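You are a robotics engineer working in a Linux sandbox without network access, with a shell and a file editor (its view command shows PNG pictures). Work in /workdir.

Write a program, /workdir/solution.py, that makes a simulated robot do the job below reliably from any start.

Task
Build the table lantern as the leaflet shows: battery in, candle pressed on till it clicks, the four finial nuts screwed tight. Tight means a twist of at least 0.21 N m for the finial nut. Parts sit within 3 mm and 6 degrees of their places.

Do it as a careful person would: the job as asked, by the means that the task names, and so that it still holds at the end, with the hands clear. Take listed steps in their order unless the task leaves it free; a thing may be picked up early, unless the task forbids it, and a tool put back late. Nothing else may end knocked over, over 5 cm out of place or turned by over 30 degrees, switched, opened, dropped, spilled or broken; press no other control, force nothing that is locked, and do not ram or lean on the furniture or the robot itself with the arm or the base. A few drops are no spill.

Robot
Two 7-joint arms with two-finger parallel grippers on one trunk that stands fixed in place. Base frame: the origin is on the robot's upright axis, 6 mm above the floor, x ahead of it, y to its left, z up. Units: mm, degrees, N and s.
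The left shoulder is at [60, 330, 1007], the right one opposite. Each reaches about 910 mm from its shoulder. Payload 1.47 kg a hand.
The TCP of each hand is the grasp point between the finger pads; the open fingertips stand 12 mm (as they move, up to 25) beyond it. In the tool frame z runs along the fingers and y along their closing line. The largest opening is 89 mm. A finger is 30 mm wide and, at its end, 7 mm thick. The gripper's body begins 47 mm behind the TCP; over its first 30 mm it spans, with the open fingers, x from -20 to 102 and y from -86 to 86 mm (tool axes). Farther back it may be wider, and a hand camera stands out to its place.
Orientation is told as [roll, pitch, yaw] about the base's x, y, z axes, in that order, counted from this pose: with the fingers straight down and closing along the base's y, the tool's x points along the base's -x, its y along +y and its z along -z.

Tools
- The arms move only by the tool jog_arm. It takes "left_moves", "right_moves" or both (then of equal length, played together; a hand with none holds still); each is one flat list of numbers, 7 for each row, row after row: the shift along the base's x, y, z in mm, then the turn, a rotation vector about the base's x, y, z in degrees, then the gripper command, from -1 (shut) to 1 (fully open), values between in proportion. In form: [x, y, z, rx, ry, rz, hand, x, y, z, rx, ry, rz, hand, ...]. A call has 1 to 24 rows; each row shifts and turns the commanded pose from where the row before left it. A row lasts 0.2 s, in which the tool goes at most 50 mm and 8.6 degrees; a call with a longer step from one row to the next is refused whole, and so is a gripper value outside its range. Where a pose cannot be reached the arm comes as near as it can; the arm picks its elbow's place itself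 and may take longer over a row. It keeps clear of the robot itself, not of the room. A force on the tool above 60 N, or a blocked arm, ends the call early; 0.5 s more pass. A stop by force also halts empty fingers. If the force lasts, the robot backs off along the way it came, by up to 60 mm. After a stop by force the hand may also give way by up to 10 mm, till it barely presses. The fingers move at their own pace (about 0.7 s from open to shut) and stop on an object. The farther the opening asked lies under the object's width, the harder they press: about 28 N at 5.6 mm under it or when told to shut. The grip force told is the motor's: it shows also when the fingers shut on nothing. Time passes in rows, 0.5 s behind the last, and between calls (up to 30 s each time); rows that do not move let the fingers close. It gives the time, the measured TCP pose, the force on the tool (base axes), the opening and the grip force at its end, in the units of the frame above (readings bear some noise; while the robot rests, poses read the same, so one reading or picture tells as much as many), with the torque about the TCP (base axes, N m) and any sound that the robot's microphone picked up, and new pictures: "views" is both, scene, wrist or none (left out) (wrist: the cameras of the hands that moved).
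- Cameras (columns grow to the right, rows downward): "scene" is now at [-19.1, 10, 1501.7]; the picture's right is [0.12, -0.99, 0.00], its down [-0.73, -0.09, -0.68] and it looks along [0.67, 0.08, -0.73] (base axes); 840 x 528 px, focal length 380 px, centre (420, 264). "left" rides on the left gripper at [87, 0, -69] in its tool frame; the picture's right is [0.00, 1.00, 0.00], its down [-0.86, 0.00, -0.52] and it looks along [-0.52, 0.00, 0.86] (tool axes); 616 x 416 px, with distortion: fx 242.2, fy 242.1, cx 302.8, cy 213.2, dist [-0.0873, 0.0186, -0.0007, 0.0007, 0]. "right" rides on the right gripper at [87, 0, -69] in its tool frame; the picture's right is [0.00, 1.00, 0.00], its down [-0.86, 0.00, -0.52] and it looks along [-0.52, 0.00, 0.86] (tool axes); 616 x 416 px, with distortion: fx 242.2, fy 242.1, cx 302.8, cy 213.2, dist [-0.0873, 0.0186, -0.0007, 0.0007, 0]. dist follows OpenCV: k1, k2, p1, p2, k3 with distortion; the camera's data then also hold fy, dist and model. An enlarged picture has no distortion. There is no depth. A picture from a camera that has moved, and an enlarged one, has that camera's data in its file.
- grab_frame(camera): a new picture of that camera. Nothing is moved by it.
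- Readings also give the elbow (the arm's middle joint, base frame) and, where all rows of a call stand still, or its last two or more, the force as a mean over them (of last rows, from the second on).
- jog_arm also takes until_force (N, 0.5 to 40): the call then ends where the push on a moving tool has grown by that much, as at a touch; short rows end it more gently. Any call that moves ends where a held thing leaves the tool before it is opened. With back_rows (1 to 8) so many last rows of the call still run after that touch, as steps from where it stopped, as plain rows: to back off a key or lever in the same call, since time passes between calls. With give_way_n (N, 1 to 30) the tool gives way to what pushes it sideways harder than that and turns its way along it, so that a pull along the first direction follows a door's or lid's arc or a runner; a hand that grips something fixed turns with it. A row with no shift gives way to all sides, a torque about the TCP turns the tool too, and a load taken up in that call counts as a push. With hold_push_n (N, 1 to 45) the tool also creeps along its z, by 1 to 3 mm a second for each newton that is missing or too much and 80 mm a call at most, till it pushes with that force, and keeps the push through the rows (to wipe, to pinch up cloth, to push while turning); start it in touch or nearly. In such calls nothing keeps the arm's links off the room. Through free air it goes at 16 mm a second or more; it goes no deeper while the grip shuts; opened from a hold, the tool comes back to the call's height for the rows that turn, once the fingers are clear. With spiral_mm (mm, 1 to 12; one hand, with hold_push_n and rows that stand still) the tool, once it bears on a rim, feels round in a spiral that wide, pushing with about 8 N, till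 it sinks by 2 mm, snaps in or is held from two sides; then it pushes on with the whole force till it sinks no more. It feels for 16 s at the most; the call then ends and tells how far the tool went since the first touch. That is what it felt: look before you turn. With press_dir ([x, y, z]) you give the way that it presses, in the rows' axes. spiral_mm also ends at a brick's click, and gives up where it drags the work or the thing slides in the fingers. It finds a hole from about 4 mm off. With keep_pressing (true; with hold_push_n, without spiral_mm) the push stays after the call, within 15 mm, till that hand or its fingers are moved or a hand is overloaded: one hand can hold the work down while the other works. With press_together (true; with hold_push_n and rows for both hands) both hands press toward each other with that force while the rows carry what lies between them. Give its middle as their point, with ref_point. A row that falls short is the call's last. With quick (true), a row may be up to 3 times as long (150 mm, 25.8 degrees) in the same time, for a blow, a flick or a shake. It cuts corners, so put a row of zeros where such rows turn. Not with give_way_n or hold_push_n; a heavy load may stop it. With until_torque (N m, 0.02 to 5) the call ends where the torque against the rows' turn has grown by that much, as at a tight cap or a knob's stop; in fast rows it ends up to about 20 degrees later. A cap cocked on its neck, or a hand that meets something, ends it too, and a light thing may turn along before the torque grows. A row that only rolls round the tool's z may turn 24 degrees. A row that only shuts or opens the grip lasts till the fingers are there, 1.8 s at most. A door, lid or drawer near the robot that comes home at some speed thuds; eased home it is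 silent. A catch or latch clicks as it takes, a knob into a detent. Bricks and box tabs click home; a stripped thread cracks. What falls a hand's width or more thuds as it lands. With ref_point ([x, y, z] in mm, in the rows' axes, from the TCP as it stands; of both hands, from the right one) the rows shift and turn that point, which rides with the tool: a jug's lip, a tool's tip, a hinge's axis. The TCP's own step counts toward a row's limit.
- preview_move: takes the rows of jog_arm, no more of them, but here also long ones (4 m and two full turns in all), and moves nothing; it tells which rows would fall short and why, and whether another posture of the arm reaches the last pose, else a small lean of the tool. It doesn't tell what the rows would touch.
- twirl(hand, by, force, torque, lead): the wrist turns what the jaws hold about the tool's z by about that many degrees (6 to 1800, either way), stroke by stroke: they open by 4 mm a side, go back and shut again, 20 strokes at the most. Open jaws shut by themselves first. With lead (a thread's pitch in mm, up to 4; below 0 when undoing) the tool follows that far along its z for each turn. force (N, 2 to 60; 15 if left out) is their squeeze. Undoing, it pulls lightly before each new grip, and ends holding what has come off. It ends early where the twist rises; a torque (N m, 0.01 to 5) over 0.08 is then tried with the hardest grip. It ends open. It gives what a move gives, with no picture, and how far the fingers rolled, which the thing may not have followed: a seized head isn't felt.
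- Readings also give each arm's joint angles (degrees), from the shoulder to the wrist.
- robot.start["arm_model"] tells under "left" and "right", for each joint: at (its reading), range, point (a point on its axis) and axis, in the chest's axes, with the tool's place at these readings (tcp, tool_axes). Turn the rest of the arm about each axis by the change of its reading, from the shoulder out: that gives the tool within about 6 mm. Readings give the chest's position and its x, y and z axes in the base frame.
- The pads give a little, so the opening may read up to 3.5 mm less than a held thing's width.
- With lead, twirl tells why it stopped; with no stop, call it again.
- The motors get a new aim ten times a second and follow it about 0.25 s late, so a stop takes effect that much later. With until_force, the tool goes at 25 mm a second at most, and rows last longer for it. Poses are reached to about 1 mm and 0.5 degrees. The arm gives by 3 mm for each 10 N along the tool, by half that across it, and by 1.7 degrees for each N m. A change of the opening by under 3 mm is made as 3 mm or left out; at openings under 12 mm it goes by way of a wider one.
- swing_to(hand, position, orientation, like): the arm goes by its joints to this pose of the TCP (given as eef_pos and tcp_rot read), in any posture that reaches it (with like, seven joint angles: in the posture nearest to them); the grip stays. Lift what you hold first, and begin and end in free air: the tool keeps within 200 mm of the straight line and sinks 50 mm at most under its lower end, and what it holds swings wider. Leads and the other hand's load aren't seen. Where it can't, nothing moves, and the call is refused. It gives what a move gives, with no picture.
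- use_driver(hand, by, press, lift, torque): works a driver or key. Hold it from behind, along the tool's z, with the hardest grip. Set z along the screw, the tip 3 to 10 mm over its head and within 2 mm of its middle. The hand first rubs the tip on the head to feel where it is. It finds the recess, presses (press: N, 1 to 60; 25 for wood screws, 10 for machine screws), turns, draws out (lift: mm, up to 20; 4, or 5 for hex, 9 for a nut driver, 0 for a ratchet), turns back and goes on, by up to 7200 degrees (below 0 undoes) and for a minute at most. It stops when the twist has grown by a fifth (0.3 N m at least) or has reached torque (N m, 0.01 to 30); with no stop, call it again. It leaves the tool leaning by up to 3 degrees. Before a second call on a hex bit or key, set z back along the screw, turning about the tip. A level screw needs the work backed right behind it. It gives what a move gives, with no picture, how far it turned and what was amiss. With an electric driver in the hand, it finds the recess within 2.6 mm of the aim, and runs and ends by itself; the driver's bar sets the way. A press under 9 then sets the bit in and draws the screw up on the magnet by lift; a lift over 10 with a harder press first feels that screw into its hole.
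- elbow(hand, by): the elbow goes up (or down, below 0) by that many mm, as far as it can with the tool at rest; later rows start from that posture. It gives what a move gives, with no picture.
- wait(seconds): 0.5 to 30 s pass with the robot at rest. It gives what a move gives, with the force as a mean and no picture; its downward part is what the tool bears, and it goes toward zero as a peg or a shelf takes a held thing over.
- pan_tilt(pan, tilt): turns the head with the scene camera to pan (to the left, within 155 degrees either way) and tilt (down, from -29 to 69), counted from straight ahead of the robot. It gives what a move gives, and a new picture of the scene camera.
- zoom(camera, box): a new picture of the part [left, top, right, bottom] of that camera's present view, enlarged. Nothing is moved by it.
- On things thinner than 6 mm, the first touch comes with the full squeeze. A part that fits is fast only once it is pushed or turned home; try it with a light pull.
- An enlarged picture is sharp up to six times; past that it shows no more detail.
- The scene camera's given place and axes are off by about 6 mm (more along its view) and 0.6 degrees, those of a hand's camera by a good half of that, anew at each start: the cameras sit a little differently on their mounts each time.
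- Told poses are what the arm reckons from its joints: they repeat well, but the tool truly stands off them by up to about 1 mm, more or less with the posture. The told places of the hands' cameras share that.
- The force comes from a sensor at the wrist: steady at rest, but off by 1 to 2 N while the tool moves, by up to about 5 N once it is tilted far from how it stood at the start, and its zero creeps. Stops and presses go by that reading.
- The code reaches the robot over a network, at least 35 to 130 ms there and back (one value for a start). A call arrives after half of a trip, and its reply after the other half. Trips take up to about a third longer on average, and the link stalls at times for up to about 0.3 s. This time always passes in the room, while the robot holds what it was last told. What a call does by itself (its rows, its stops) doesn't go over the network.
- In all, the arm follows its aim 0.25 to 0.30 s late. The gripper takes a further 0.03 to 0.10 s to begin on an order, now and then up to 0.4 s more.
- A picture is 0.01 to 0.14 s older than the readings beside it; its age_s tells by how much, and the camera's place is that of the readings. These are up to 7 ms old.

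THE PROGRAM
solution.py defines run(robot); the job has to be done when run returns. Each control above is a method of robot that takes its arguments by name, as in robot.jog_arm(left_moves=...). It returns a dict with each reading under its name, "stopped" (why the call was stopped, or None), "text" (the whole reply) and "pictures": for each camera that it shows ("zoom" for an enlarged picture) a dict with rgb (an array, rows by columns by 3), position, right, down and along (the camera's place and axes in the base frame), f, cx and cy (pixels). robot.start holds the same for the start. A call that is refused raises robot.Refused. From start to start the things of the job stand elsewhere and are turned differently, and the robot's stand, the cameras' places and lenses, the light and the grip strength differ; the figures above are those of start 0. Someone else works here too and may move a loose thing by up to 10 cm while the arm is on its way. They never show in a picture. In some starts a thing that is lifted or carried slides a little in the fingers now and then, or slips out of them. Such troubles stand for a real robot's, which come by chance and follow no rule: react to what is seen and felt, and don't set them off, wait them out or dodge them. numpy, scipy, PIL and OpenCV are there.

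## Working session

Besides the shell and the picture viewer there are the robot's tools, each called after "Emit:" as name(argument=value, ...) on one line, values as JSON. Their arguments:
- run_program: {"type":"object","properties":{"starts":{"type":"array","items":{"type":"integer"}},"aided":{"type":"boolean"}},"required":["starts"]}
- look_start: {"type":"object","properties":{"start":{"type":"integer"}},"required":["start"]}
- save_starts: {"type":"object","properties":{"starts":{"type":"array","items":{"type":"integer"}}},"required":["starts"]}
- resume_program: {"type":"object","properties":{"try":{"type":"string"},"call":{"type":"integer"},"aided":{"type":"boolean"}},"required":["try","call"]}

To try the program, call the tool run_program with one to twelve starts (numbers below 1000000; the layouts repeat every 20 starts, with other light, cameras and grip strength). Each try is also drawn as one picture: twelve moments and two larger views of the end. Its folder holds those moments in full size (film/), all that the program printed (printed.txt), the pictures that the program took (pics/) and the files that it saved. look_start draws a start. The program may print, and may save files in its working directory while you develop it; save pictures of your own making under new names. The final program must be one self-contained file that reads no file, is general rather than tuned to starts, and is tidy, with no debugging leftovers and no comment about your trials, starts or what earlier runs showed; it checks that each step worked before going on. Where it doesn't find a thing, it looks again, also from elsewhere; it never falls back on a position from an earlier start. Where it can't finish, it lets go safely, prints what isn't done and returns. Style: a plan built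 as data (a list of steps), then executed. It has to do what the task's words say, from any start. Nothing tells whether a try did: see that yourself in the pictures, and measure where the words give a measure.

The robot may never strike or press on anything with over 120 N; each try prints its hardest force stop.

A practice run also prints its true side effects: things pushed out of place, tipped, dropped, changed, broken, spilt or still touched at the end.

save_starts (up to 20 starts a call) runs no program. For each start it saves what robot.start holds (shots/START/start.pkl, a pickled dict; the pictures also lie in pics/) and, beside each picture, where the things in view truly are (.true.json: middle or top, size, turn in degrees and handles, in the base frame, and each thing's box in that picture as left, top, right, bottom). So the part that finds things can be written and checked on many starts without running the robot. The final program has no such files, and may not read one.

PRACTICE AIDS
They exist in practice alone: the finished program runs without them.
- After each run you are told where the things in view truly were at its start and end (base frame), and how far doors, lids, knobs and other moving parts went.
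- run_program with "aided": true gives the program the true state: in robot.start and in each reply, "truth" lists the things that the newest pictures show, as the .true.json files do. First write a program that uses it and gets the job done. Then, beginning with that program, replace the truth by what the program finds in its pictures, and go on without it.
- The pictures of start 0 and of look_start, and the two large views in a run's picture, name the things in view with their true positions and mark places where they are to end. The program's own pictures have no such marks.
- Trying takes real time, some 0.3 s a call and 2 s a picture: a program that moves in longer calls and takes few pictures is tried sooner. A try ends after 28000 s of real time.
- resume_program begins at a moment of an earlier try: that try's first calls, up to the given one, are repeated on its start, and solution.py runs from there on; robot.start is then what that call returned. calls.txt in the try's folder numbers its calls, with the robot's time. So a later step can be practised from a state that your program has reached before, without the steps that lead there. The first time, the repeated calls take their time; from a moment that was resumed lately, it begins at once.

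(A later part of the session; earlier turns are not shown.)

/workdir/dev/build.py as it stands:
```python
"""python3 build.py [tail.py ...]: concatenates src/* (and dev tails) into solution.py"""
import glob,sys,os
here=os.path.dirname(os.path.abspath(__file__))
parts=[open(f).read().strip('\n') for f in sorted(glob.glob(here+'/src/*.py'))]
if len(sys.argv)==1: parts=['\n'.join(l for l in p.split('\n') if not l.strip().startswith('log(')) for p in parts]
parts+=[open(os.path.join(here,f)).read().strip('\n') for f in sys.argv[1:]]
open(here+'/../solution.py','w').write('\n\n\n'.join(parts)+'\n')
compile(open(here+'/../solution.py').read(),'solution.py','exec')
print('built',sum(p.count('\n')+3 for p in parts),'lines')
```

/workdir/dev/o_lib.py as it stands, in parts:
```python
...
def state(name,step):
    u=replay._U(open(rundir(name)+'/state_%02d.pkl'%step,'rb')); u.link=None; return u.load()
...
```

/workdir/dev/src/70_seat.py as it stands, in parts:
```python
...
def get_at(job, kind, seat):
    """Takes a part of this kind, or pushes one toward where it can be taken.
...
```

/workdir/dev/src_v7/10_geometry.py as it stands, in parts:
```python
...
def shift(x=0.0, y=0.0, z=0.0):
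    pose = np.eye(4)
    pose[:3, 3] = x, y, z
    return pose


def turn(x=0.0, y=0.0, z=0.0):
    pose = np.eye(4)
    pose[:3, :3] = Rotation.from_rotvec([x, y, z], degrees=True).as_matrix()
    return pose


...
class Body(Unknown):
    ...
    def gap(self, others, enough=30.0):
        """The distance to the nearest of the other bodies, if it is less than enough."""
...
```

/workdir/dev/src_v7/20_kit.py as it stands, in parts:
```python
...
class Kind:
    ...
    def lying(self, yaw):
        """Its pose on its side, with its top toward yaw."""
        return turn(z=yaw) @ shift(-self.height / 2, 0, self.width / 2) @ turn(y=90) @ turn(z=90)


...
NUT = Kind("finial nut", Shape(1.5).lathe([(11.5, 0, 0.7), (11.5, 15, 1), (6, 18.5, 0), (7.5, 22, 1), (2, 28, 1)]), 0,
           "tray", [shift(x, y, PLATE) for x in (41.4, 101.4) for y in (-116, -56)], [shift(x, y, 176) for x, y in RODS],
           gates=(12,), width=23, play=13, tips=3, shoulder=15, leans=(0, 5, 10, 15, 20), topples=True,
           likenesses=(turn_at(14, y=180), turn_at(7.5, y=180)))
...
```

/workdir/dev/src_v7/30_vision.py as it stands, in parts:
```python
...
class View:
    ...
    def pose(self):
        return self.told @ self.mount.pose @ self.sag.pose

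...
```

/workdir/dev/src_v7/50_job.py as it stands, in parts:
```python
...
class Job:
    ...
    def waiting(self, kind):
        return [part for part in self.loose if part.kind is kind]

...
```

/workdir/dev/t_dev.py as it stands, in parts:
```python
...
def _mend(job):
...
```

View /tmp/m1.png

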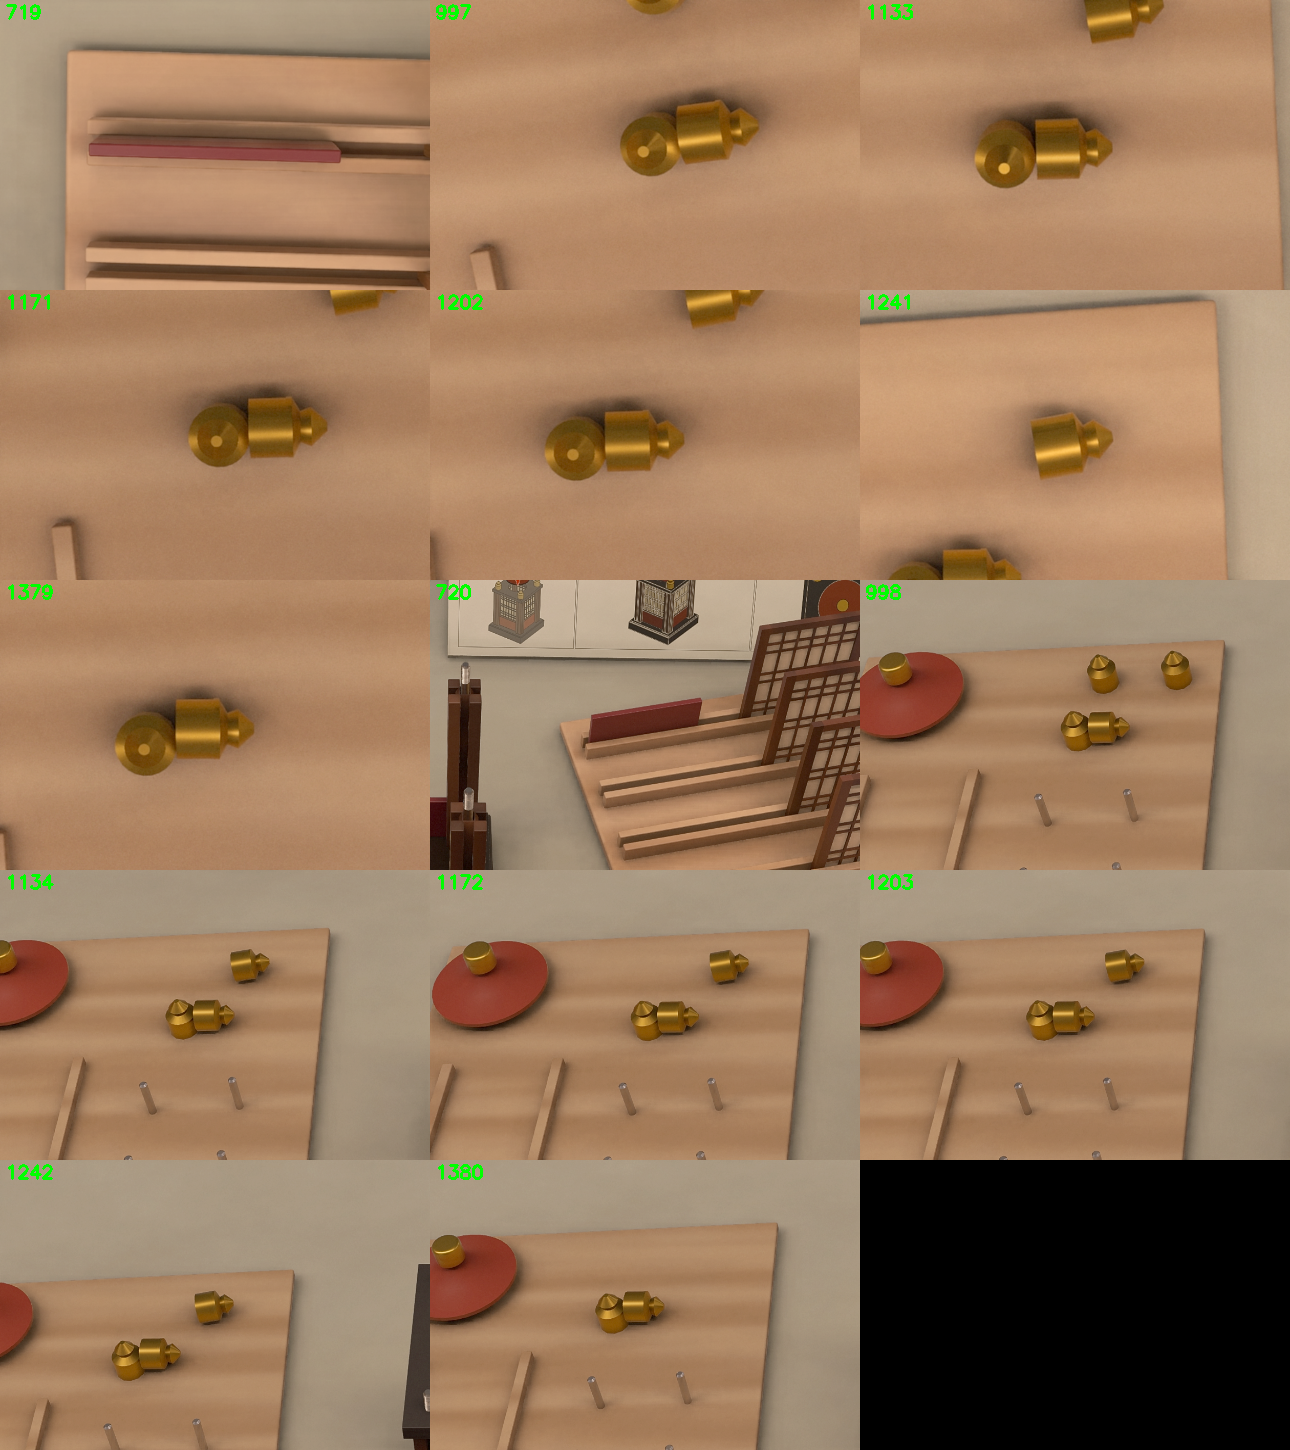

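View /tmp/m.png

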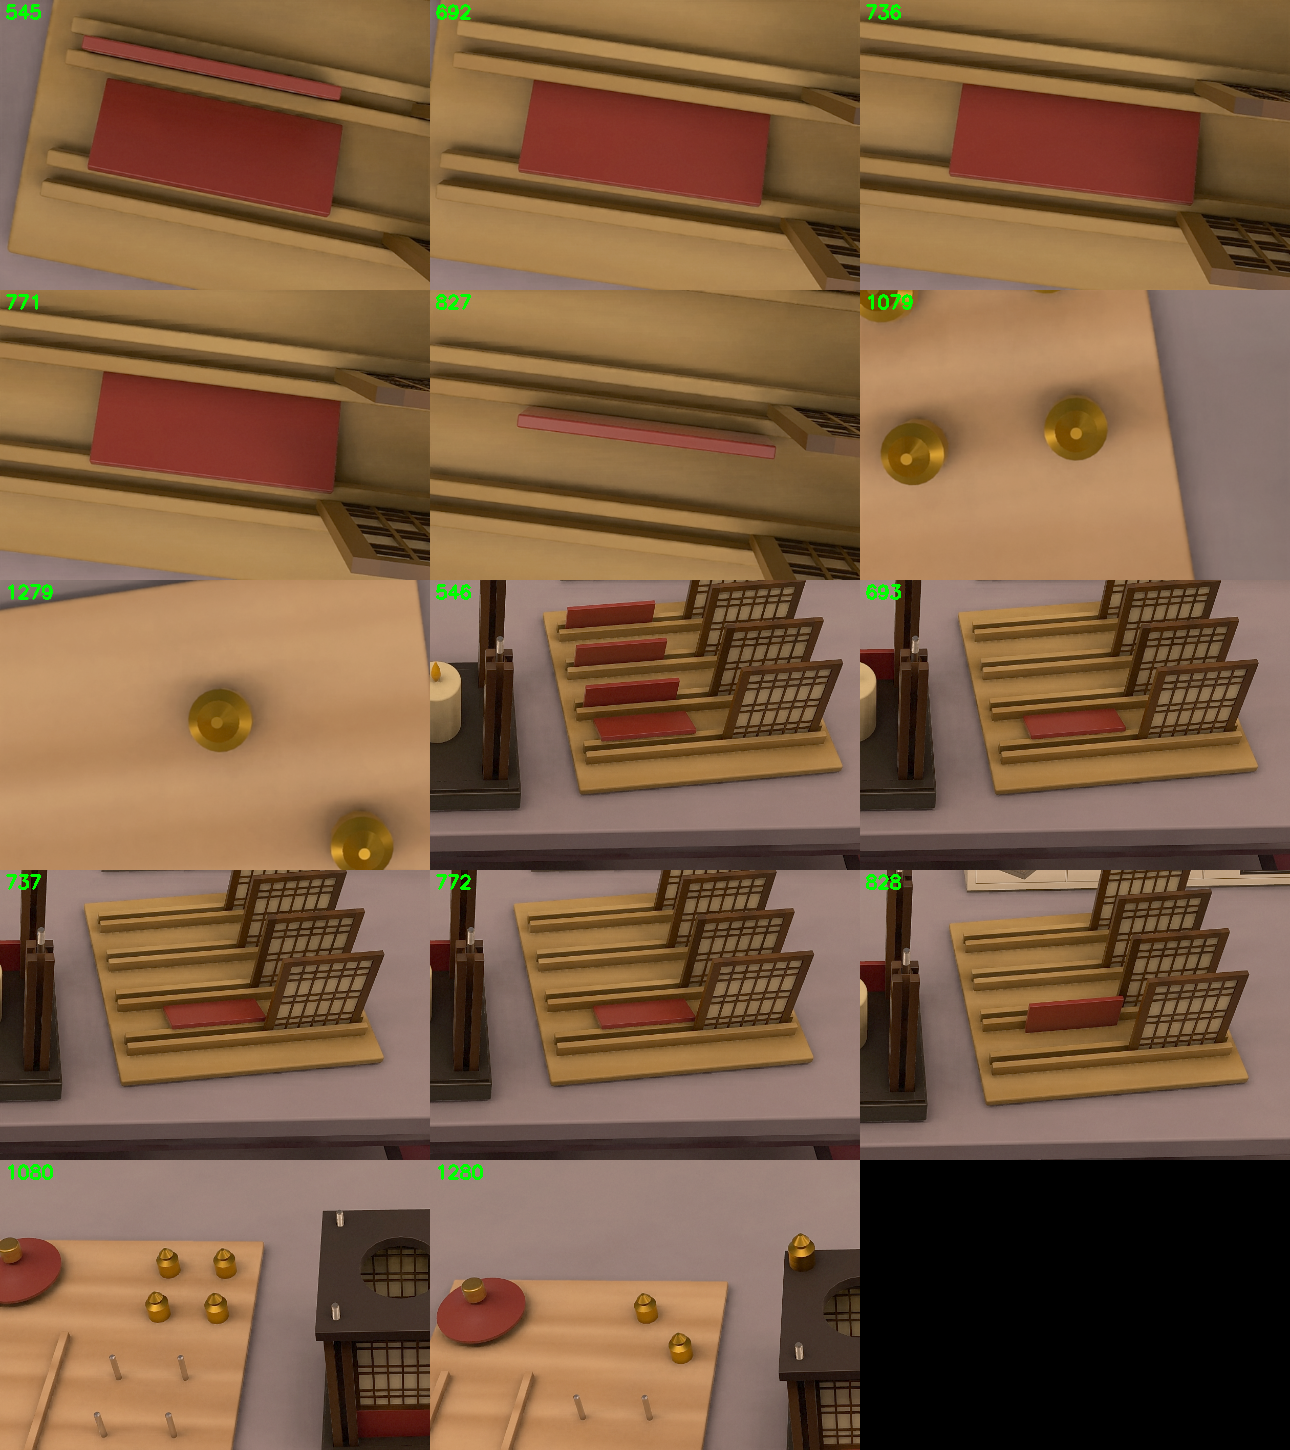

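```bash
cd /workdir/dev; cat o_near.py | head -40
```

```text
# offline: recovery plans for parts lying right by the lantern.  o_near.py RUN:STATE kindword seed count
import replay; from o_lib import *; from o_plan import route
import time
replay._PICS[0]=False
run,step=sys.argv[1].split(':'); dice=np.random.default_rng(int(sys.argv[3])); only=list(map(int,sys.argv[5:]))
for n in range(int(sys.argv[4])):
    job=state(run,int(step))[1]; replay._mend(job); replay._JOB[0]=job; replay._LOG[0]=open('/dev/null','w')
    part=[p for p in job.loose if sys.argv[2] in p.kind.name][0]; kind=part.kind
    while True:
        xy=dice.uniform((-60,-130 if kind.store=='rack' else 0),(130,0 if kind.store=='rack' else 130)); yaw=dice.uniform(0,360); up=dice.random()<0.2 and kind.store=='tray' and kind is not POST
        if n==0 and kind is NUT: xy,yaw,up=np.array((62,76+kind.height/2)),90,False
        pose=job.lantern.pose@shift(*xy)@(np.eye(4) if up else kind.lying(yaw))
        fl=floor_under(job.things(part),carry(pose,kind.shape.skin))
        if np.ptp(fl)>1 or not 0<=fl[0]-job.table.place[2]+2<15: continue
        part.pose=shift(z=fl[0]-job.lantern.place[2])@pose
        if Body(kind.shape,shift(z=2)@part.pose).gap(job.things(part),2)>0.5 and part.gap([job.lantern],30)<12: break
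    if only and n not in only: continue
    t=time.time(); desc='%d %s %s'%(n,xy.round(),'up' if up else 'yaw %d'%yaw)
    seat=kind.seats[sum(k is kind for k,_ in job.seated)]
    try: r=route(job,kind,seat,[part])[0]
    except Exception as e:
        import traceback; r=traceback.format_exc()[-600:]
    sys.stdout.write('%s: %s %.0fs\n'%(desc,r,time.time()-t)); sys.stdout.flush()
```

```bash
cd /workdir/dev; cat > o_pair.py <<'EOF'
# offline: what get_at does with a part lying against a standing one of its kind.  o_pair.py RUN:STATE seed count
import replay; from o_lib import *
import time
replay._PICS[0]=False
run,step=sys.argv[1].split(':'); dice=np.random.default_rng(int(sys.argv[2])); only=list(map(int,sys.argv[4:]))
out=[]
replay.take=lambda job,way: out.append('take %s %s'%('standing' if way.part.stands else 'lying','direct' if way.put is not None else 'relay'))
replay.shove=lambda job,part,push: out.append('shove %s %d %d'%('standing' if part.stands else 'lying',push.yaw,push.length))
for n in range(int(sys.argv[3])):
    job=state(run,int(step))[1]; replay._mend(job); replay._JOB[0]=job; replay._LOG[0]=open('/dev/null','w')
    a,b=job.waiting(NUT)[:2]; job.loose=[p for p in job.loose if p.kind is not NUT]+[a,b]
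    a.pose=job.stores['tray'].pose@NUT.homes[dice.integers(4)]; yaw=dice.uniform(0,360); rel=dice.choice([0,0,0,90,45,-1]); gap=dice.uniform(-1.5,1)
    for d in np.arange(40,15,-0.25):
        b.pose=a.pose@turn(z=yaw)@shift(d)@(np.eye(4) if rel<0 else NUT.lying(rel))
        if b.gap([a],3)<1.5: break
    b.pose=a.pose@turn(z=yaw)@shift(d-1.5+gap)@(np.eye(4) if rel<0 else NUT.lying(rel))
    if only and n not in only: continue
    t=time.time(); out.clear()
    try: get_at(job,NUT,NUT.seats[2])
    except Setback as e: out.append('FAIL')
    sys.stdout.write('%d yaw %d rel %d gap %.1f: %s %.0fs\n'%(n,yaw,rel,gap,out,time.time()-t)); sys.stdout.flush()
EOF
export OMP_NUM_THREADS=1; (timeout 500 python3 o_pair.py 064_start23:18 1 12 > /tmp/p1.txt 2>&1 &  timeout 500 python3 o_pair.py 064_start21:18 2 12 > /tmp/p2.txt 2>&1; wait); cat /tmp/p1.txt /tmp/p2.txt
```

```text
0 yaw 342 rel 90 gap -1.1: ['take lying relay'] 7s
1 yaw 112 rel -1 gap -0.4: ['take standing direct'] 0s
2 yaw 147 rel 45 gap -0.1: ['take lying relay'] 7s
3 yaw 271 rel 0 gap -0.2: ['take lying relay'] 1s
4 yaw 283 rel 0 gap -0.7: ['take lying relay'] 1s
5 yaw 48 rel 0 gap -0.5: ['take lying relay'] 1s
6 yaw 94 rel 0 gap 0.4: ['take lying relay'] 1s
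7 yaw 174 rel 0 gap 1.0: ['take lying relay'] 2s
8 yaw 260 rel -1 gap -0.1: ['take standing relay'] 1s
9 yaw 57 rel 0 gap 0.9: ['take lying relay'] 1s
10 yaw 41 rel 90 gap 0.1: ['take lying relay'] 10s
11 yaw 220 rel 45 gap 0.8: ['take lying relay'] 15s
0 yaw 107 rel 0 gap 0.5: ['take lying relay'] 2s
1 yaw 216 rel 0 gap 0.3: ['take lying relay'] 1s
2 yaw 19 rel 0 gap -0.8: ['take lying relay'] 1s
3 yaw 202 rel 90 gap -1.1: ['take lying relay'] 15s
4 yaw 240 rel 0 gap -0.4: ['take lying relay'] 2s
5 yaw 348 rel 90 gap 0.2: ['take lying relay'] 8s
6 yaw 67 rel 0 gap -0.6: ['take lying relay'] 1s
7 yaw 320 rel 90 gap 0.4: ['take lying relay'] 16s
8 yaw 332 rel 0 gap -0.3: ['take lying relay'] 1s
9 yaw 38 rel 45 gap -1.2: ['take lying relay'] 16s
10 yaw 318 rel 0 gap 0.2: ['take lying relay'] 1s
11 yaw 231 rel -1 gap -0.5: ['take standing direct'] 0s
```

```bash
cd /workdir/dev; python3 build.py t_dev.py; df -h /workdir | tail -1
```

```text
built 2616 lines
/dev/vda        252G   36G   46G  45% /
```

Emit:
run_program(starts=[10,23,25,33,34,35,36,37,48,49,50,54])

```text
start 10: the program ran to its end; ended at 3572 s after 1845 calls; force stops 0; side effects: none; picture: runs/067_start10/film.png
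truly, at the start (base frame, mm): lantern base middle [759.0, 40.0, 830.0], turned -74.0 degrees; lantern battery middle [791.0, 360.0, 757.0], turned -91.0 degrees; grooved post middle [636.0, 316.0, 816.0], turned -91.0 degrees; skirt board middle [618.0, -159.0, 764.0], turned -106.0 degrees; lattice panel middle [585.0, -278.0, 796.0], turned -106.0 degrees; grooved post middle [635.0, 251.0, 816.0], turned -91.0 degrees; skirt board middle [666.0, -172.0, 764.0], turned -106.0 degrees; lattice panel middle [633.0, -292.0, 796.0], turned -106.0 degrees; grooved post middle [571.0, 317.0, 816.0], turned -91.0 degrees; skirt board middle [715.0, -186.0, 764.0], turned -106.0 degrees; lattice panel middle [681.0, -305.0, 796.0], turned -106.0 degrees; grooved post middle [570.0, 252.0, 816.0], turned -91.0 degrees; skirt board middle [763.0, -199.0, 764.0], turned -106.0 degrees; lattice panel middle [730.0, -318.0, 796.0], turned -106.0 degrees; top frame middle [617.0, 425.0, 759.0], turned -91.0 degrees; lantern roof middle [767.0, 447.0, 768.0], turned -91.0 degrees
truly, at the end (base frame, mm): lantern base middle [578.0, 38.0, 830.0], turned -93.0 degrees; grooved post middle [529.0, 92.0, 832.0], turned -92.0 degrees; skirt board middle [630.0, 36.0, 784.0], turned 88.0 degrees; lattice panel middle [630.0, 35.0, 852.0], turned -93.0 degrees; grooved post middle [523.0, -12.0, 832.0], turned -93.0 degrees; skirt board middle [581.0, 90.0, 784.0], turned 177.0 degrees; lattice panel middle [580.0, 90.0, 852.0], turned 177.0 degrees; grooved post middle [632.0, 87.0, 832.0], turned -92.0 degrees; skirt board middle [575.0, -15.0, 784.0], turned 178.0 degrees; lattice panel middle [576.0, -15.0, 852.0], turned 178.0 degrees; grooved post middle [628.0, -16.0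, 832.0], turned -92.0 degrees; skirt board middle [526.0, 39.0, 784.0], turned 87.0 degrees; lattice panel middle [526.0, 40.0, 852.0], turned -93.0 degrees; top frame middle [578.0, 38.0, 907.0], turned -93.0 degrees; lantern roof middle [578.0, 38.0, 926.0], turned -123.0 degrees; electric candle middle [578.0, 38.0, 805.0], turned -100.0 degrees
lattice panel 4: the lattice panel has slipped out of the fingers
lattice panel 4: the fingers met something beside the lattice panel
finial nut 1 tight: the finial nut has slipped out of the fingers
The lantern is built.

start 23: the program ran to its end; ended at 4620 s after 2253 calls; force stops 0; side effects: none; picture: runs/067_start23/film.png
truly, at the start (base frame, mm): lantern base middle [770.0, 25.0, 825.0], turned -89.0 degrees; lantern battery middle [783.0, 339.0, 751.0], turned -98.0 degrees; grooved post middle [623.0, 317.0, 811.0], turned -98.0 degrees; skirt board middle [580.0, -232.0, 759.0], turned -82.0 degrees; lattice panel middle [598.0, -354.0, 790.0], turned -82.0 degrees; grooved post middle [614.0, 252.0, 811.0], turned -98.0 degrees; skirt board middle [629.0, -224.0, 759.0], turned -82.0 degrees; lattice panel middle [647.0, -347.0, 790.0], turned -82.0 degrees; grooved post middle [559.0, 326.0, 811.0], turned -98.0 degrees; skirt board middle [679.0, -217.0, 759.0], turned -82.0 degrees; lattice panel middle [697.0, -340.0, 790.0], turned -82.0 degrees; grooved post middle [550.0, 262.0, 811.0], turned -98.0 degrees; skirt board middle [728.0, -210.0, 759.0], turned -82.0 degrees; lattice panel middle [746.0, -332.0, 790.0], turned -82.0 degrees; top frame middle [619.0, 426.0, 754.0], turned -98.0 degrees; lantern roof middle [771.0, 428.0, 763.0], turned -98.0 degrees
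truly, at the end (base frame, mm): lantern base middle [589.0, 11.0, 825.0], turned -90.0 degrees; lantern battery middle [589.0, 11.0, 771.0], turned -1.0 degrees; grooved post middle [538.0, 63.0, 827.0], turned -90.0 degrees; skirt board middle [641.0, 10.0, 779.0], turned -90.0 degrees; lattice panel middle [641.0, 11.0, 846.0], turned 89.0 degrees; grooved post middle [537.0, -40.0, 827.0], turned -89.0 degrees; skirt board middle [589.0, 63.0, 779.0], turned -180.0 degrees; lattice panel middle [590.0, 63.0, 846.0], turned 0.0 degrees; grooved post middle [642.0, 63.0, 827.0], turned 179.0 degrees; skirt board middle [589.0, -41.0, 779.0], turned 179.0 degrees; lattice panel middle [589.0, -40.0, 846.0], turned -1.0 degrees; grooved post middle [641.0, -41.0, 827.0], turned -90.0 degrees; skirt board middle [537.0, 11.0, 779.0], turned -90.0 degrees; lattice panel middle [537.0, 11.0, 846.0], turned 89.0 degrees; top frame middle [589.0, 11.0, 902.0], turned 180.0 degrees; lantern roof middle [589.0, 11.0, 921.0], turned -150.0 degrees
lattice panel 4: the lattice panel has slipped out of the fingers
lattice panel 4: the lattice panel lies where it cannot be gripped
lattice panel 4: the lattice panel lies where it cannot be gripped
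top frame: the top frame has slipped out of the fingers
The lantern is built.

start 25: the program ran to its end; ended at 2186 s after 1181 calls; force stops 0; side effects: none; picture: runs/067_start25/film.png
truly, at the start (base frame, mm): lantern base middle [789.0, 111.0, 840.0], turned -82.0 degrees; lantern battery middle [758.0, 409.0, 766.0], turned -82.0 degrees; grooved post middle [611.0, 343.0, 826.0], turned -82.0 degrees; skirt board middle [611.0, -146.0, 774.0], turned -94.0 degrees; lattice panel middle [602.0, -270.0, 805.0], turned -94.0 degrees; grooved post middle [620.0, 279.0, 826.0], turned -82.0 degrees; skirt board middle [661.0, -150.0, 774.0], turned -94.0 degrees; lattice panel middle [652.0, -274.0, 805.0], turned -94.0 degrees; grooved post middle [547.0, 334.0, 826.0], turned -82.0 degrees; skirt board middle [711.0, -154.0, 774.0], turned -94.0 degrees; lattice panel middle [702.0, -277.0, 805.0], turned -94.0 degrees; grooved post middle [556.0, 269.0, 826.0], turned -82.0 degrees; skirt board middle [761.0, -157.0, 774.0], turned -94.0 degrees; lattice panel middle [752.0, -281.0, 805.0], turned -94.0 degrees; top frame middle [576.0, 447.0, 769.0], turned -82.0 degrees; lantern roof middle [722.0, 492.0, 778.0], turned -82.0 degrees
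truly, at the end (base frame, mm): lantern base middle [583.0, 32.0, 840.0], turned -87.0 degrees; lantern battery middle [583.0, 32.0, 787.0], turned -95.0 degrees; grooved post middle [528.0, 81.0, 842.0], turned -87.0 degrees; skirt board middle [636.0, 35.0, 794.0], turned -86.0 degrees; lattice panel middle [635.0, 35.0, 861.0], turned -87.0 degrees; grooved post middle [534.0, -23.0, 842.0], turned -87.0 degrees; skirt board middle [581.0, 83.0, 794.0], turned 3.0 degrees; lattice panel middle [580.0, 84.0, 861.0], turned -177.0 degrees; grooved post middle [632.0, 86.0, 842.0], turned -87.0 degrees; skirt board middle [587.0, -20.0, 794.0], turned -177.0 degrees; lattice panel middle [586.0, -20.0, 861.0], turned -177.0 degrees; grooved post middle [638.0, -17.0, 842.0], turned -88.0 degrees; skirt board middle [531.0, 30.0, 794.0], turned 94.0 degrees; lattice panel middle [531.0, 29.0, 861.0], turned -87.0 degrees; top frame middle [583.0, 32.0, 917.0], turned -87.0 degrees; lantern roof middle [584.0, 32.0, 936.0], turned -108.0 degrees
candle pressed on: the candle is not where it was
roof: the roof has slipped out of the fingers
The lantern is built.

start 33: the program ran to its end; ended at 2363 s after 1347 calls; force stops 0; side effects: none; picture: runs/067_start33/film.png
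truly, at the start (base frame, mm): lantern base middle [750.0, 76.0, 842.0], turned -82.0 degrees; lantern battery middle [771.0, 353.0, 769.0], turned -82.0 degrees; grooved post middle [624.0, 286.0, 828.0], turned -82.0 degrees; skirt board middle [603.0, -174.0, 776.0], turned -96.0 degrees; lattice panel middle [590.0, -297.0, 808.0], turned -96.0 degrees; grooved post middle [633.0, 222.0, 828.0], turned -82.0 degrees; skirt board middle [652.0, -179.0, 776.0], turned -96.0 degrees; lattice panel middle [640.0, -303.0, 808.0], turned -96.0 degrees; grooved post middle [559.0, 277.0, 828.0], turned -82.0 degrees; skirt board middle [702.0, -184.0, 776.0], turned -96.0 degrees; lattice panel middle [689.0, -308.0, 808.0], turned -96.0 degrees; grooved post middle [569.0, 213.0, 828.0], turned -82.0 degrees; skirt board middle [752.0, -190.0, 776.0], turned -96.0 degrees; lattice panel middle [739.0, -313.0, 808.0], turned -96.0 degrees; top frame middle [588.0, 390.0, 771.0], turned -82.0 degrees; lantern roof middle [733.0, 436.0, 780.0], turned -82.0 degrees
truly, at the end (base frame, mm): lantern base middle [577.0, 42.0, 842.0], turned -89.0 degrees; grooved post middle [524.0, 93.0, 844.0], turned -88.0 degrees; grooved post middle [526.0, -11.0, 844.0], turned -89.0 degrees; skirt board middle [576.0, 94.0, 796.0], turned -179.0 degrees; grooved post middle [628.0, 95.0, 844.0], turned -90.0 degrees; skirt board middle [578.0, -10.0, 796.0], turned -179.0 degrees; lattice panel middle [578.0, -10.0, 864.0], turned -179.0 degrees; grooved post middle [630.0, -8.0, 844.0], turned -89.0 degrees; skirt board middle [525.0, 41.0, 796.0], turned 91.0 degrees; lattice panel middle [525.0, 41.0, 864.0], turned -89.0 degrees; top frame middle [578.0, 42.0, 919.0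], turned -89.0 degrees; lantern roof middle [578.0, 42.0, 938.0], turned -122.0 degrees; finial nut middle [630.0, -9.0, 939.0], turned -62.0 degrees; finial nut middle [526.0, -11.0, 939.0], turned -85.0 degrees; finial nut middle [628.0, 95.0, 939.0], turned -64.0 degrees; finial nut middle [524.0, 93.0, 939.0], turned -119.0 degrees
finial nut 1 tight: the finial nut has slipped out of the fingers
finial nut 2 tight: the fingers met something beside the finial nut
The lantern is built.

start 34: the program ran to its end; ended at 2424 s after 1341 calls; force stops 0; side effects: none; picture: runs/067_start34/film.png
truly, at the start (base frame, mm): lantern base middle [781.0, 46.0, 839.0], turned -85.0 degrees; grooved post middle [615.0, 300.0, 825.0], turned -90.0 degrees; skirt board middle [572.0, -169.0, 773.0], turned -84.0 degrees; lattice panel middle [585.0, -292.0, 804.0], turned -84.0 degrees; grooved post middle [615.0, 235.0, 825.0], turned -90.0 degrees; skirt board middle [622.0, -164.0, 773.0], turned -84.0 degrees; lattice panel middle [635.0, -287.0, 804.0], turned -84.0 degrees; grooved post middle [550.0, 300.0, 825.0], turned -90.0 degrees; skirt board middle [672.0, -158.0, 773.0], turned -84.0 degrees; lattice panel middle [685.0, -282.0, 804.0], turned -84.0 degrees; grooved post middle [550.0, 235.0, 825.0], turned -90.0 degrees; skirt board middle [722.0, -153.0, 773.0], turned -84.0 degrees; lattice panel middle [734.0, -276.0, 804.0], turned -84.0 degrees; top frame middle [596.0, 408.0, 768.0], turned -90.0 degrees; lantern roof middle [746.0, 431.0, 777.0], turned -90.0 degrees; electric candle middle [706.0, 345.0, 794.0], turned -90.0 degrees
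truly, at the end (base frame, mm): lantern base middle [573.0, 42.0, 839.0], turned -89.0 degrees; grooved post middle [520.0, 93.0, 841.0], turned -89.0 degrees; skirt board middle [624.0, 43.0, 793.0], turned 92.0 degrees; lattice panel middle [625.0, 43.0, 860.0], turned 91.0 degrees; grooved post middle [522.0, -11.0, 841.0], turned -89.0 degrees; skirt board middle [571.0, 94.0, 793.0], turned 1.0 degrees; lattice panel middle [571.0, 94.0, 860.0], turned 1.0 degrees; grooved post middle [624.0, 95.0, 841.0], turned -89.0 degrees; skirt board middle [574.0, -10.0, 793.0], turned -179.0 degrees; lattice panel middle [574.0, -10.0, 860.0], turned 1.0 degrees; grooved post middle [626.0, -9.0, 841.0], turned -88.0 degrees; skirt board middle [521.0, 41.0, 793.0], turned -89.0 degrees; lattice panel middle [520.0, 41.0, 860.0], turned 91.0 degrees; top frame middle [573.0, 42.0, 916.0], turned -89.0 degrees; lantern roof middle [573.0, 42.0, 935.0], turned -118.0 degrees; electric candle middle [573.0, 42.0, 814.0], turned -89.0 degrees
roof: the roof has slipped out of the fingers
roof: the roof has slipped out of the fingers
The lantern is built.

start 35: the program ran to its end; ended at 2330 s after 1278 calls; force stops 0; side effects: none; picture: runs/067_start35/film.png
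truly, at the start (base frame, mm): lantern base middle [828.0, -1.0, 831.0], turned -91.0 degrees; lantern battery middle [786.0, 262.0, 757.0], turned -101.0 degrees; grooved post middle [625.0, 248.0, 816.0], turned -101.0 degrees; skirt board middle [582.0, -222.0, 764.0], turned -87.0 degrees; lattice panel middle [588.0, -345.0, 796.0], turned -87.0 degrees; grooved post middle [613.0, 184.0, 816.0], turned -101.0 degrees; skirt board middle [632.0, -219.0, 764.0], turned -87.0 degrees; lattice panel middle [638.0, -343.0, 796.0], turned -87.0 degrees; grooved post middle [561.0, 260.0, 816.0], turned -101.0 degrees; skirt board middle [682.0, -217.0, 764.0], turned -87.0 degrees; lattice panel middle [688.0, -341.0, 796.0], turned -87.0 degrees; grooved post middle [549.0, 197.0, 816.0], turned -101.0 degrees; skirt board middle [732.0, -215.0, 764.0], turned -87.0 degrees; lattice panel middle [738.0, -338.0, 796.0], turned -87.0 degrees; top frame middle [626.0, 358.0, 759.0], turned -101.0 degrees; lantern roof middle [778.0, 352.0, 768.0], turned -101.0 degrees
truly, at the end (base frame, mm): lantern base middle [571.0, 18.0, 831.0], turned -87.0 degrees; lantern battery middle [571.0, 18.0, 777.0], turned 33.0 degrees; grooved post middle [517.0, 67.0, 832.0], turned -87.0 degrees; skirt board middle [623.0, 21.0, 784.0], turned -87.0 degrees; grooved post middle [522.0, -36.0, 832.0], turned -88.0 degrees; skirt board middle [569.0, 70.0, 784.0], turned -177.0 degrees; lattice panel middle [569.0, 70.0, 852.0], turned 3.0 degrees; grooved post middle [621.0, 73.0, 832.0], turned -87.0 degrees; skirt board middle [574.0, -34.0, 784.0], turned -177.0 degrees; lattice panel middle [574.0, -33.0, 852.0], turned 3.0 degrees; grooved post middle [626.0, -31.0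, 832.0], turned -90.0 degrees; skirt board middle [520.0, 15.0, 784.0], turned -87.0 degrees; lattice panel middle [520.0, 15.0, 852.0], turned 93.0 degrees; top frame middle [572.0, 18.0, 907.0], turned -87.0 degrees; lantern roof middle [572.0, 18.0, 926.0], turned -121.0 degrees; electric candle middle [571.0, 18.0, 806.0], turned -87.0 degrees
The lantern is built.

start 36: the program ran to its end; ended at 2130 s after 1205 calls; force stops 0; side effects: none; picture: runs/067_start36/film.png
truly, at the start (base frame, mm): lantern base middle [818.0, 124.0, 835.0], turned -70.0 degrees; lantern battery middle [748.0, 396.0, 761.0], turned -82.0 degrees; grooved post middle [601.0, 330.0, 821.0], turned -82.0 degrees; skirt board middle [614.0, -118.0, 769.0], turned -88.0 degrees; lattice panel middle [618.0, -242.0, 800.0], turned -88.0 degrees; grooved post middle [610.0, 265.0, 821.0], turned -82.0 degrees; skirt board middle [664.0, -116.0, 769.0], turned -88.0 degrees; lattice panel middle [668.0, -240.0, 800.0], turned -88.0 degrees; grooved post middle [536.0, 320.0, 821.0], turned -82.0 degrees; skirt board middle [714.0, -115.0, 769.0], turned -88.0 degrees; lattice panel middle [718.0, -239.0, 800.0], turned -88.0 degrees; grooved post middle [546.0, 256.0, 821.0], turned -82.0 degrees; skirt board middle [764.0, -113.0, 769.0], turned -88.0 degrees; lattice panel middle [768.0, -237.0, 800.0], turned -88.0 degrees; top frame middle [566.0, 434.0, 764.0], turned -82.0 degrees; lantern roof middle [711.0, 479.0, 773.0], turned -82.0 degrees
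truly, at the end (base frame, mm): lantern base middle [622.0, 16.0, 835.0], turned -89.0 degrees; lantern battery middle [622.0, 16.0, 781.0], turned -89.0 degrees; grooved post middle [568.0, 66.0, 837.0], turned -89.0 degrees; skirt board middle [674.0, 17.0, 789.0], turned -89.0 degrees; lattice panel middle [674.0, 18.0, 856.0], turned -89.0 degrees; grooved post middle [571.0, -37.0, 837.0], turned -88.0 degrees; skirt board middle [620.0, 68.0, 789.0], turned -178.0 degrees; lattice panel middle [621.0, 68.0, 856.0], turned -178.0 degrees; grooved post middle [673.0, 70.0, 837.0], turned -88.0 degrees; skirt board middle [622.0, -36.0, 789.0], turned 1.0 degrees; lattice panel middle [623.0, -35.0, 856.0], turned -179.0 degrees; grooved post middle [675.0, -34.0, 837.0], turned -89.0 degrees; skirt board middle [569.0, 15.0, 789.0], turned -89.0 degrees; lattice panel middle [570.0, 15.0, 856.0], turned -89.0 degrees; top frame middle [622.0, 17.0, 912.0], turned -89.0 degrees; lantern roof middle [622.0, 16.0, 931.0], turned -118.0 degrees
finial nut 4 tight: the finial nut has slipped out of the fingers
The lantern is built.

start 37: the program did not end by itself; ended at 987 s after 452 calls; force stops 0; side effects: none; picture: runs/067_start37/film.png
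truly, at the start (base frame, mm): lantern base middle [826.0, -8.0, 829.0], turned -84.0 degrees; lantern battery middle [770.0, 271.0, 756.0], turned -89.0 degrees; grooved post middle [615.0, 223.0, 815.0], turned -89.0 degrees; skirt board middle [575.0, -228.0, 763.0], turned -87.0 degrees; lattice panel middle [582.0, -351.0, 795.0], turned -87.0 degrees; grooved post middle [617.0, 158.0, 815.0], turned -89.0 degrees; skirt board middle [625.0, -225.0, 763.0], turned -87.0 degrees; lattice panel middle [632.0, -348.0, 795.0], turned -87.0 degrees; grooved post middle [550.0, 222.0, 815.0], turned -89.0 degrees; skirt board middle [675.0, -221.0, 763.0], turned -87.0 degrees; lattice panel middle [682.0, -345.0, 795.0], turned -87.0 degrees; grooved post middle [552.0, 157.0, 815.0], turned -89.0 degrees; skirt board middle [725.0, -218.0, 763.0], turned -87.0 degrees; lattice panel middle [732.0, -342.0, 795.0], turned -87.0 degrees; top frame middle [593.0, 331.0, 758.0], turned -89.0 degrees; lantern roof middle [743.0, 358.0, 767.0], turned -89.0 degrees
truly, at the end (base frame, mm): lantern base middle [571.0, 1.0, 829.0], turned -88.0 degrees; lantern battery middle [631.0, 130.0, 756.0], turned -112.0 degrees; grooved post middle [615.0, 223.0, 815.0], turned -89.0 degrees; skirt board middle [575.0, -228.0, 763.0], turned -87.0 degrees; lattice panel middle [582.0, -351.0, 795.0], turned -87.0 degrees; grooved post middle [616.0, 159.0, 815.0], turned -80.0 degrees; skirt board middle [625.0, -225.0, 763.0], turned -87.0 degrees; lattice panel middle [632.0, -348.0, 795.0], turned -87.0 degrees; grooved post middle [550.0, 222.0, 815.0], turned -89.0 degrees; skirt board middle [675.0, -221.0, 763.0], turned -87.0 degrees; lattice panel middle [682.0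, -345.0, 795.0], turned -87.0 degrees; grooved post middle [552.0, 157.0, 815.0], turned -89.0 degrees; skirt board middle [725.0, -218.0, 763.0], turned -87.0 degrees; lattice panel middle [732.0, -342.0, 795.0], turned -87.0 degrees; top frame middle [593.0, 331.0, 758.0], turned -89.0 degrees; lantern roof middle [743.0, 358.0, 767.0], turned -89.0 degrees
battery in: the battery has slipped out of the fingers
battery in: the battery lies where it cannot be gripped
battery in: the battery lies where it cannot be gripped
battery in: the battery lies where it cannot be gripped
battery in: the battery lies where it cannot be gripped
battery in: the battery lies where it cannot be gripped
battery in: the battery lies where it cannot be gripped
battery in: the battery lies where it cannot be gripped

start 48: the program ran to its end; ended at 2038 s after 1139 calls; force stops 0; side effects: none; picture: runs/067_start48/film.png
truly, at the start (base frame, mm): lantern base middle [744.0, 46.0, 830.0], turned -79.0 degrees; lantern battery middle [746.0, 350.0, 756.0], turned -83.0 degrees; grooved post middle [598.0, 286.0, 815.0], turned -83.0 degrees; skirt board middle [604.0, -227.0, 763.0], turned -93.0 degrees; lattice panel middle [597.0, -351.0, 795.0], turned -93.0 degrees; grooved post middle [606.0, 221.0, 815.0], turned -83.0 degrees; skirt board middle [654.0, -230.0, 763.0], turned -93.0 degrees; lattice panel middle [647.0, -353.0, 795.0], turned -93.0 degrees; grooved post middle [533.0, 278.0, 815.0], turned -83.0 degrees; skirt board middle [704.0, -232.0, 763.0], turned -93.0 degrees; lattice panel middle [697.0, -356.0, 795.0], turned -93.0 degrees; grooved post middle [541.0, 213.0, 815.0], turned -83.0 degrees; skirt board middle [754.0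, -235.0, 763.0], turned -93.0 degrees; lattice panel middle [747.0, -358.0, 795.0], turned -93.0 degrees; top frame middle [564.0, 390.0, 758.0], turned -83.0 degrees; lantern roof middle [710.0, 433.0, 767.0], turned -83.0 degrees
truly, at the end (base frame, mm): lantern base middle [562.0, 11.0, 830.0], turned -89.0 degrees; grooved post middle [509.0, 63.0, 831.0], turned -88.0 degrees; grooved post middle [510.0, -41.0, 831.0], turned -88.0 degrees; grooved post middle [613.0, 64.0, 831.0], turned -90.0 degrees; skirt board middle [562.0, -40.0, 783.0], turned -180.0 degrees; lattice panel middle [562.0, -40.0, 851.0], turned -179.0 degrees; grooved post middle [614.0, -40.0, 831.0], turned -89.0 degrees; skirt board middle [510.0, 11.0, 783.0], turned 91.0 degrees; lattice panel middle [510.0, 11.0, 851.0], turned -89.0 degrees; top frame middle [561.0, 12.0, 906.0], turned -90.0 degrees; lantern roof middle [562.0, 11.0, 925.0], turned -118.0 degrees; electric candle middle [562.0, 11.0, 805.0], turned -90.0 degrees; finial nut middle [613.0, 64.0, 926.0], turned -135.0 degrees; finial nut middle [614.0, -40.0, 926.0], turned -100.0 degrees; finial nut middle [509.0, 63.0, 926.0], turned -134.0 degrees; finial nut middle [511.0, -41.0, 926.0], turned -100.0 degrees
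roof: the roof has slipped out of the fingers
The lantern is built.

start 49: the program ran to its end; ended at 2986 s after 1579 calls; force stops 0; side effects: none; picture: runs/067_start49/film.png
truly, at the start (base frame, mm): lantern base middle [800.0, 95.0, 827.0], turned -88.0 degrees; lantern battery middle [775.0, 392.0, 753.0], turned -86.0 degrees; grooved post middle [624.0, 336.0, 813.0], turned -86.0 degrees; skirt board middle [584.0, -206.0, 761.0], turned -79.0 degrees; lattice panel middle [609.0, -327.0, 792.0], turned -79.0 degrees; grooved post middle [628.0, 271.0, 813.0], turned -86.0 degrees; skirt board middle [633.0, -196.0, 761.0], turned -79.0 degrees; lattice panel middle [658.0, -317.0, 792.0], turned -79.0 degrees; grooved post middle [559.0, 332.0, 813.0], turned -86.0 degrees; skirt board middle [682.0, -186.0, 761.0], turned -79.0 degrees; lattice panel middle [707.0, -307.0, 792.0], turned -79.0 degrees; grooved post middle [563.0, 267.0, 813.0], turned -86.0 degrees; skirt board middle [731.0, -176.0, 761.0], turned -79.0 degrees; lattice panel middle [756.0, -297.0, 792.0], turned -79.0 degrees; top frame middle [597.0, 443.0, 756.0], turned -86.0 degrees; lantern roof middle [745.0, 477.0, 765.0], turned -86.0 degrees
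truly, at the end (base frame, mm): lantern base middle [568.0, 27.0, 827.0], turned -90.0 degrees; lantern battery middle [568.0, 28.0, 774.0], turned -95.0 degrees; grooved post middle [516.0, -25.0, 829.0], turned -90.0 degrees; grooved post middle [516.0, 79.0, 829.0], turned -89.0 degrees; grooved post middle [620.0, 80.0, 829.0], turned -91.0 degrees; skirt board middle [568.0, -25.0, 781.0], turned -179.0 degrees; lattice panel middle [517.0, 27.0, 848.0], turned -90.0 degrees; grooved post middle [620.0, -24.0, 829.0], turned -90.0 degrees; skirt board middle [516.0, 27.0, 781.0], turned -90.0 degrees; lattice panel middle [569.0, -24.0, 848.0], turned 0.0 degrees; top frame middle [568.0, 28.0, 904.0], turned -90.0 degrees; lantern roof middle [568.0, 27.0, 923.0], turned -120.0 degrees; finial nut middle [620.0, 80.0, 923.0], turned -132.0 degrees; finial nut middle [620.0, -24.0, 923.0], turned -132.0 degrees; finial nut middle [516.0, 79.0, 923.0], turned -133.0 degrees; finial nut middle [516.0, -25.0, 923.0], turned -128.0 degrees
draw the base within reach: the left hand was stopped on its way: stopped in row 5 (left hand): the arm was blocked (arm near the robot's body); the c
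post 3: the post has slipped out of the fingers
lattice panel 3: the lattice panel has slipped out of the fingers
lattice panel 4: the lattice panel does not go in
lattice panel 4: the lattice panel has slipped out of the fingers
The lantern is built.

start 50: the program ran to its end; ended at 2267 s after 1233 calls; force stops 1, the hardest at 60 N; side effects: none; picture: runs/067_start50/film.png
truly, at the start (base frame, mm): lantern base middle [759.0, 40.0, 830.0], turned -74.0 degrees; lantern battery middle [791.0, 360.0, 757.0], turned -91.0 degrees; grooved post middle [636.0, 316.0, 816.0], turned -91.0 degrees; skirt board middle [618.0, -159.0, 764.0], turned -106.0 degrees; lattice panel middle [585.0, -278.0, 796.0], turned -106.0 degrees; grooved post middle [635.0, 251.0, 816.0], turned -91.0 degrees; skirt board middle [666.0, -172.0, 764.0], turned -106.0 degrees; lattice panel middle [633.0, -292.0, 796.0], turned -106.0 degrees; grooved post middle [571.0, 317.0, 816.0], turned -91.0 degrees; skirt board middle [715.0, -186.0, 764.0], turned -106.0 degrees; lattice panel middle [681.0, -305.0, 796.0], turned -106.0 degrees; grooved post middle [570.0, 252.0, 816.0], turned -91.0 degrees; skirt board middle [763.0, -199.0, 764.0], turned -106.0 degrees; lattice panel middle [730.0, -318.0, 796.0], turned -106.0 degrees; top frame middle [617.0, 425.0, 759.0], turned -91.0 degrees; lantern roof middle [767.0, 447.0, 768.0], turned -91.0 degrees
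truly, at the end (base frame, mm): lantern base middle [579.0, 42.0, 830.0], turned -90.0 degrees; lantern battery middle [579.0, 42.0, 777.0], turned -89.0 degrees; grooved post middle [528.0, 94.0, 832.0], turned -90.0 degrees; skirt board middle [631.0, 41.0, 784.0], turned 89.0 degrees; lattice panel middle [631.0, 42.0, 852.0], turned -90.0 degrees; grooved post middle [527.0, -10.0, 832.0], turned -91.0 degrees; skirt board middle [579.0, 93.0, 784.0], turned 180.0 degrees; lattice panel middle [580.0, 94.0, 852.0], turned 180.0 degrees; grooved post middle [632.0, 93.0, 832.0], turned -90.0 degrees; skirt board middle [579.0, -10.0, 784.0], turned -179.0 degrees; lattice panel middle [580.0, -11.0, 852.0], turned -180.0 degrees; grooved post middle [631.0, -10.0, 832.0], turned -90.0 degrees; skirt board middle [527.0, 42.0, 784.0], turned 90.0 degrees; lattice panel middle [527.0, 42.0, 852.0], turned -90.0 degrees; top frame middle [579.0, 42.0, 907.0], turned -91.0 degrees; lantern roof middle [580.0, 42.0, 926.0], turned -120.0 degrees
The lantern is built.

start 54: the program ran to its end; ended at 1897 s after 1117 calls; force stops 1, the hardest at 157 N; side effects: none; picture: runs/067_start54/film.png
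truly, at the start (base frame, mm): lantern base middle [781.0, 46.0, 839.0], turned -85.0 degrees; grooved post middle [615.0, 300.0, 825.0], turned -90.0 degrees; skirt board middle [572.0, -169.0, 773.0], turned -84.0 degrees; lattice panel middle [585.0, -292.0, 804.0], turned -84.0 degrees; grooved post middle [615.0, 235.0, 825.0], turned -90.0 degrees; skirt board middle [622.0, -164.0, 773.0], turned -84.0 degrees; lattice panel middle [635.0, -287.0, 804.0], turned -84.0 degrees; grooved post middle [550.0, 300.0, 825.0], turned -90.0 degrees; skirt board middle [672.0, -158.0, 773.0], turned -84.0 degrees; lattice panel middle [685.0, -282.0, 804.0], turned -84.0 degrees; grooved post middle [550.0, 235.0, 825.0], turned -90.0 degrees; skirt board middle [721.0, -153.0, 773.0], turned -84.0 degrees; lattice panel middle [734.0, -277.0, 804.0], turned -84.0 degrees; top frame middle [596.0, 408.0, 768.0], turned -90.0 degrees; lantern roof middle [746.0, 431.0, 777.0], turned -90.0 degrees; electric candle middle [706.0, 344.0, 794.0], turned -90.0 degrees
truly, at the end (base frame, mm): lantern base middle [581.0, 375.0, 835.0], turned -100.0 degrees; grooved post middle [532.0, 373.0, 781.0], turned -108.0 degrees; skirt board middle [641.0, 341.0, 831.0], turned -102.0 degrees; lattice panel middle [628.0, 406.0, 840.0], turned 75.0 degrees; grooved post middle [528.0, 359.0, 883.0], turned -99.0 degrees; skirt board middle [592.0, 338.0, 777.0], turned 12.0 degrees; lattice panel middle [579.0, 403.0, 787.0], turned 12.0 degrees; grooved post middle [633.0, 394.0, 787.0], turned -106.0 degrees; skirt board middle [589.0, 323.0, 879.0], turned 12.0 degrees; lattice panel middle [575.0, 389.0, 888.0], turned 12.0 degrees; grooved post middle [630.0, 380.0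, 889.0], turned -99.0 degrees; skirt board middle [540.0, 320.0, 826.0], turned -103.0 degrees; lattice panel middle [526.0, 385.0, 835.0], turned 75.0 degrees; top frame middle [566.0, 450.0, 844.0], turned -101.0 degrees; lantern roof middle [784.0, 564.0, 777.0], turned -103.0 degrees; electric candle middle [587.0, 351.0, 832.0], turned -103.0 degrees
finial nut 2 tight: the finial nut is not on its seat
finial nut 2 tight: the lantern is not where it was
finial nut 2 tight: the lantern was not found
finial nut 2 tight: the lantern was not found
finial nut 2 tight: the lantern was not found
finial nut 2 tight: the lantern was not found
finial nut 2 tight: the lantern was not found
finial nut 2 tight: the lantern was not found
finial nut 2 tight: the lantern was not found
finial nut 2 tight: the lantern was not found
finial nut 2 tight: the lantern was not found
finial nut 2 tight: the lantern was not found
giving up: the left hand was stopped on its way: stopped in row 10 (left hand): the force on the tool passed its limit at 157 N (the readings are from
giving up: the finial nut has slipped out of the fingers
Not done: finial nut 2 tight; finial nut 3 tight; finial nut 4 tight; roof; hands clear
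```

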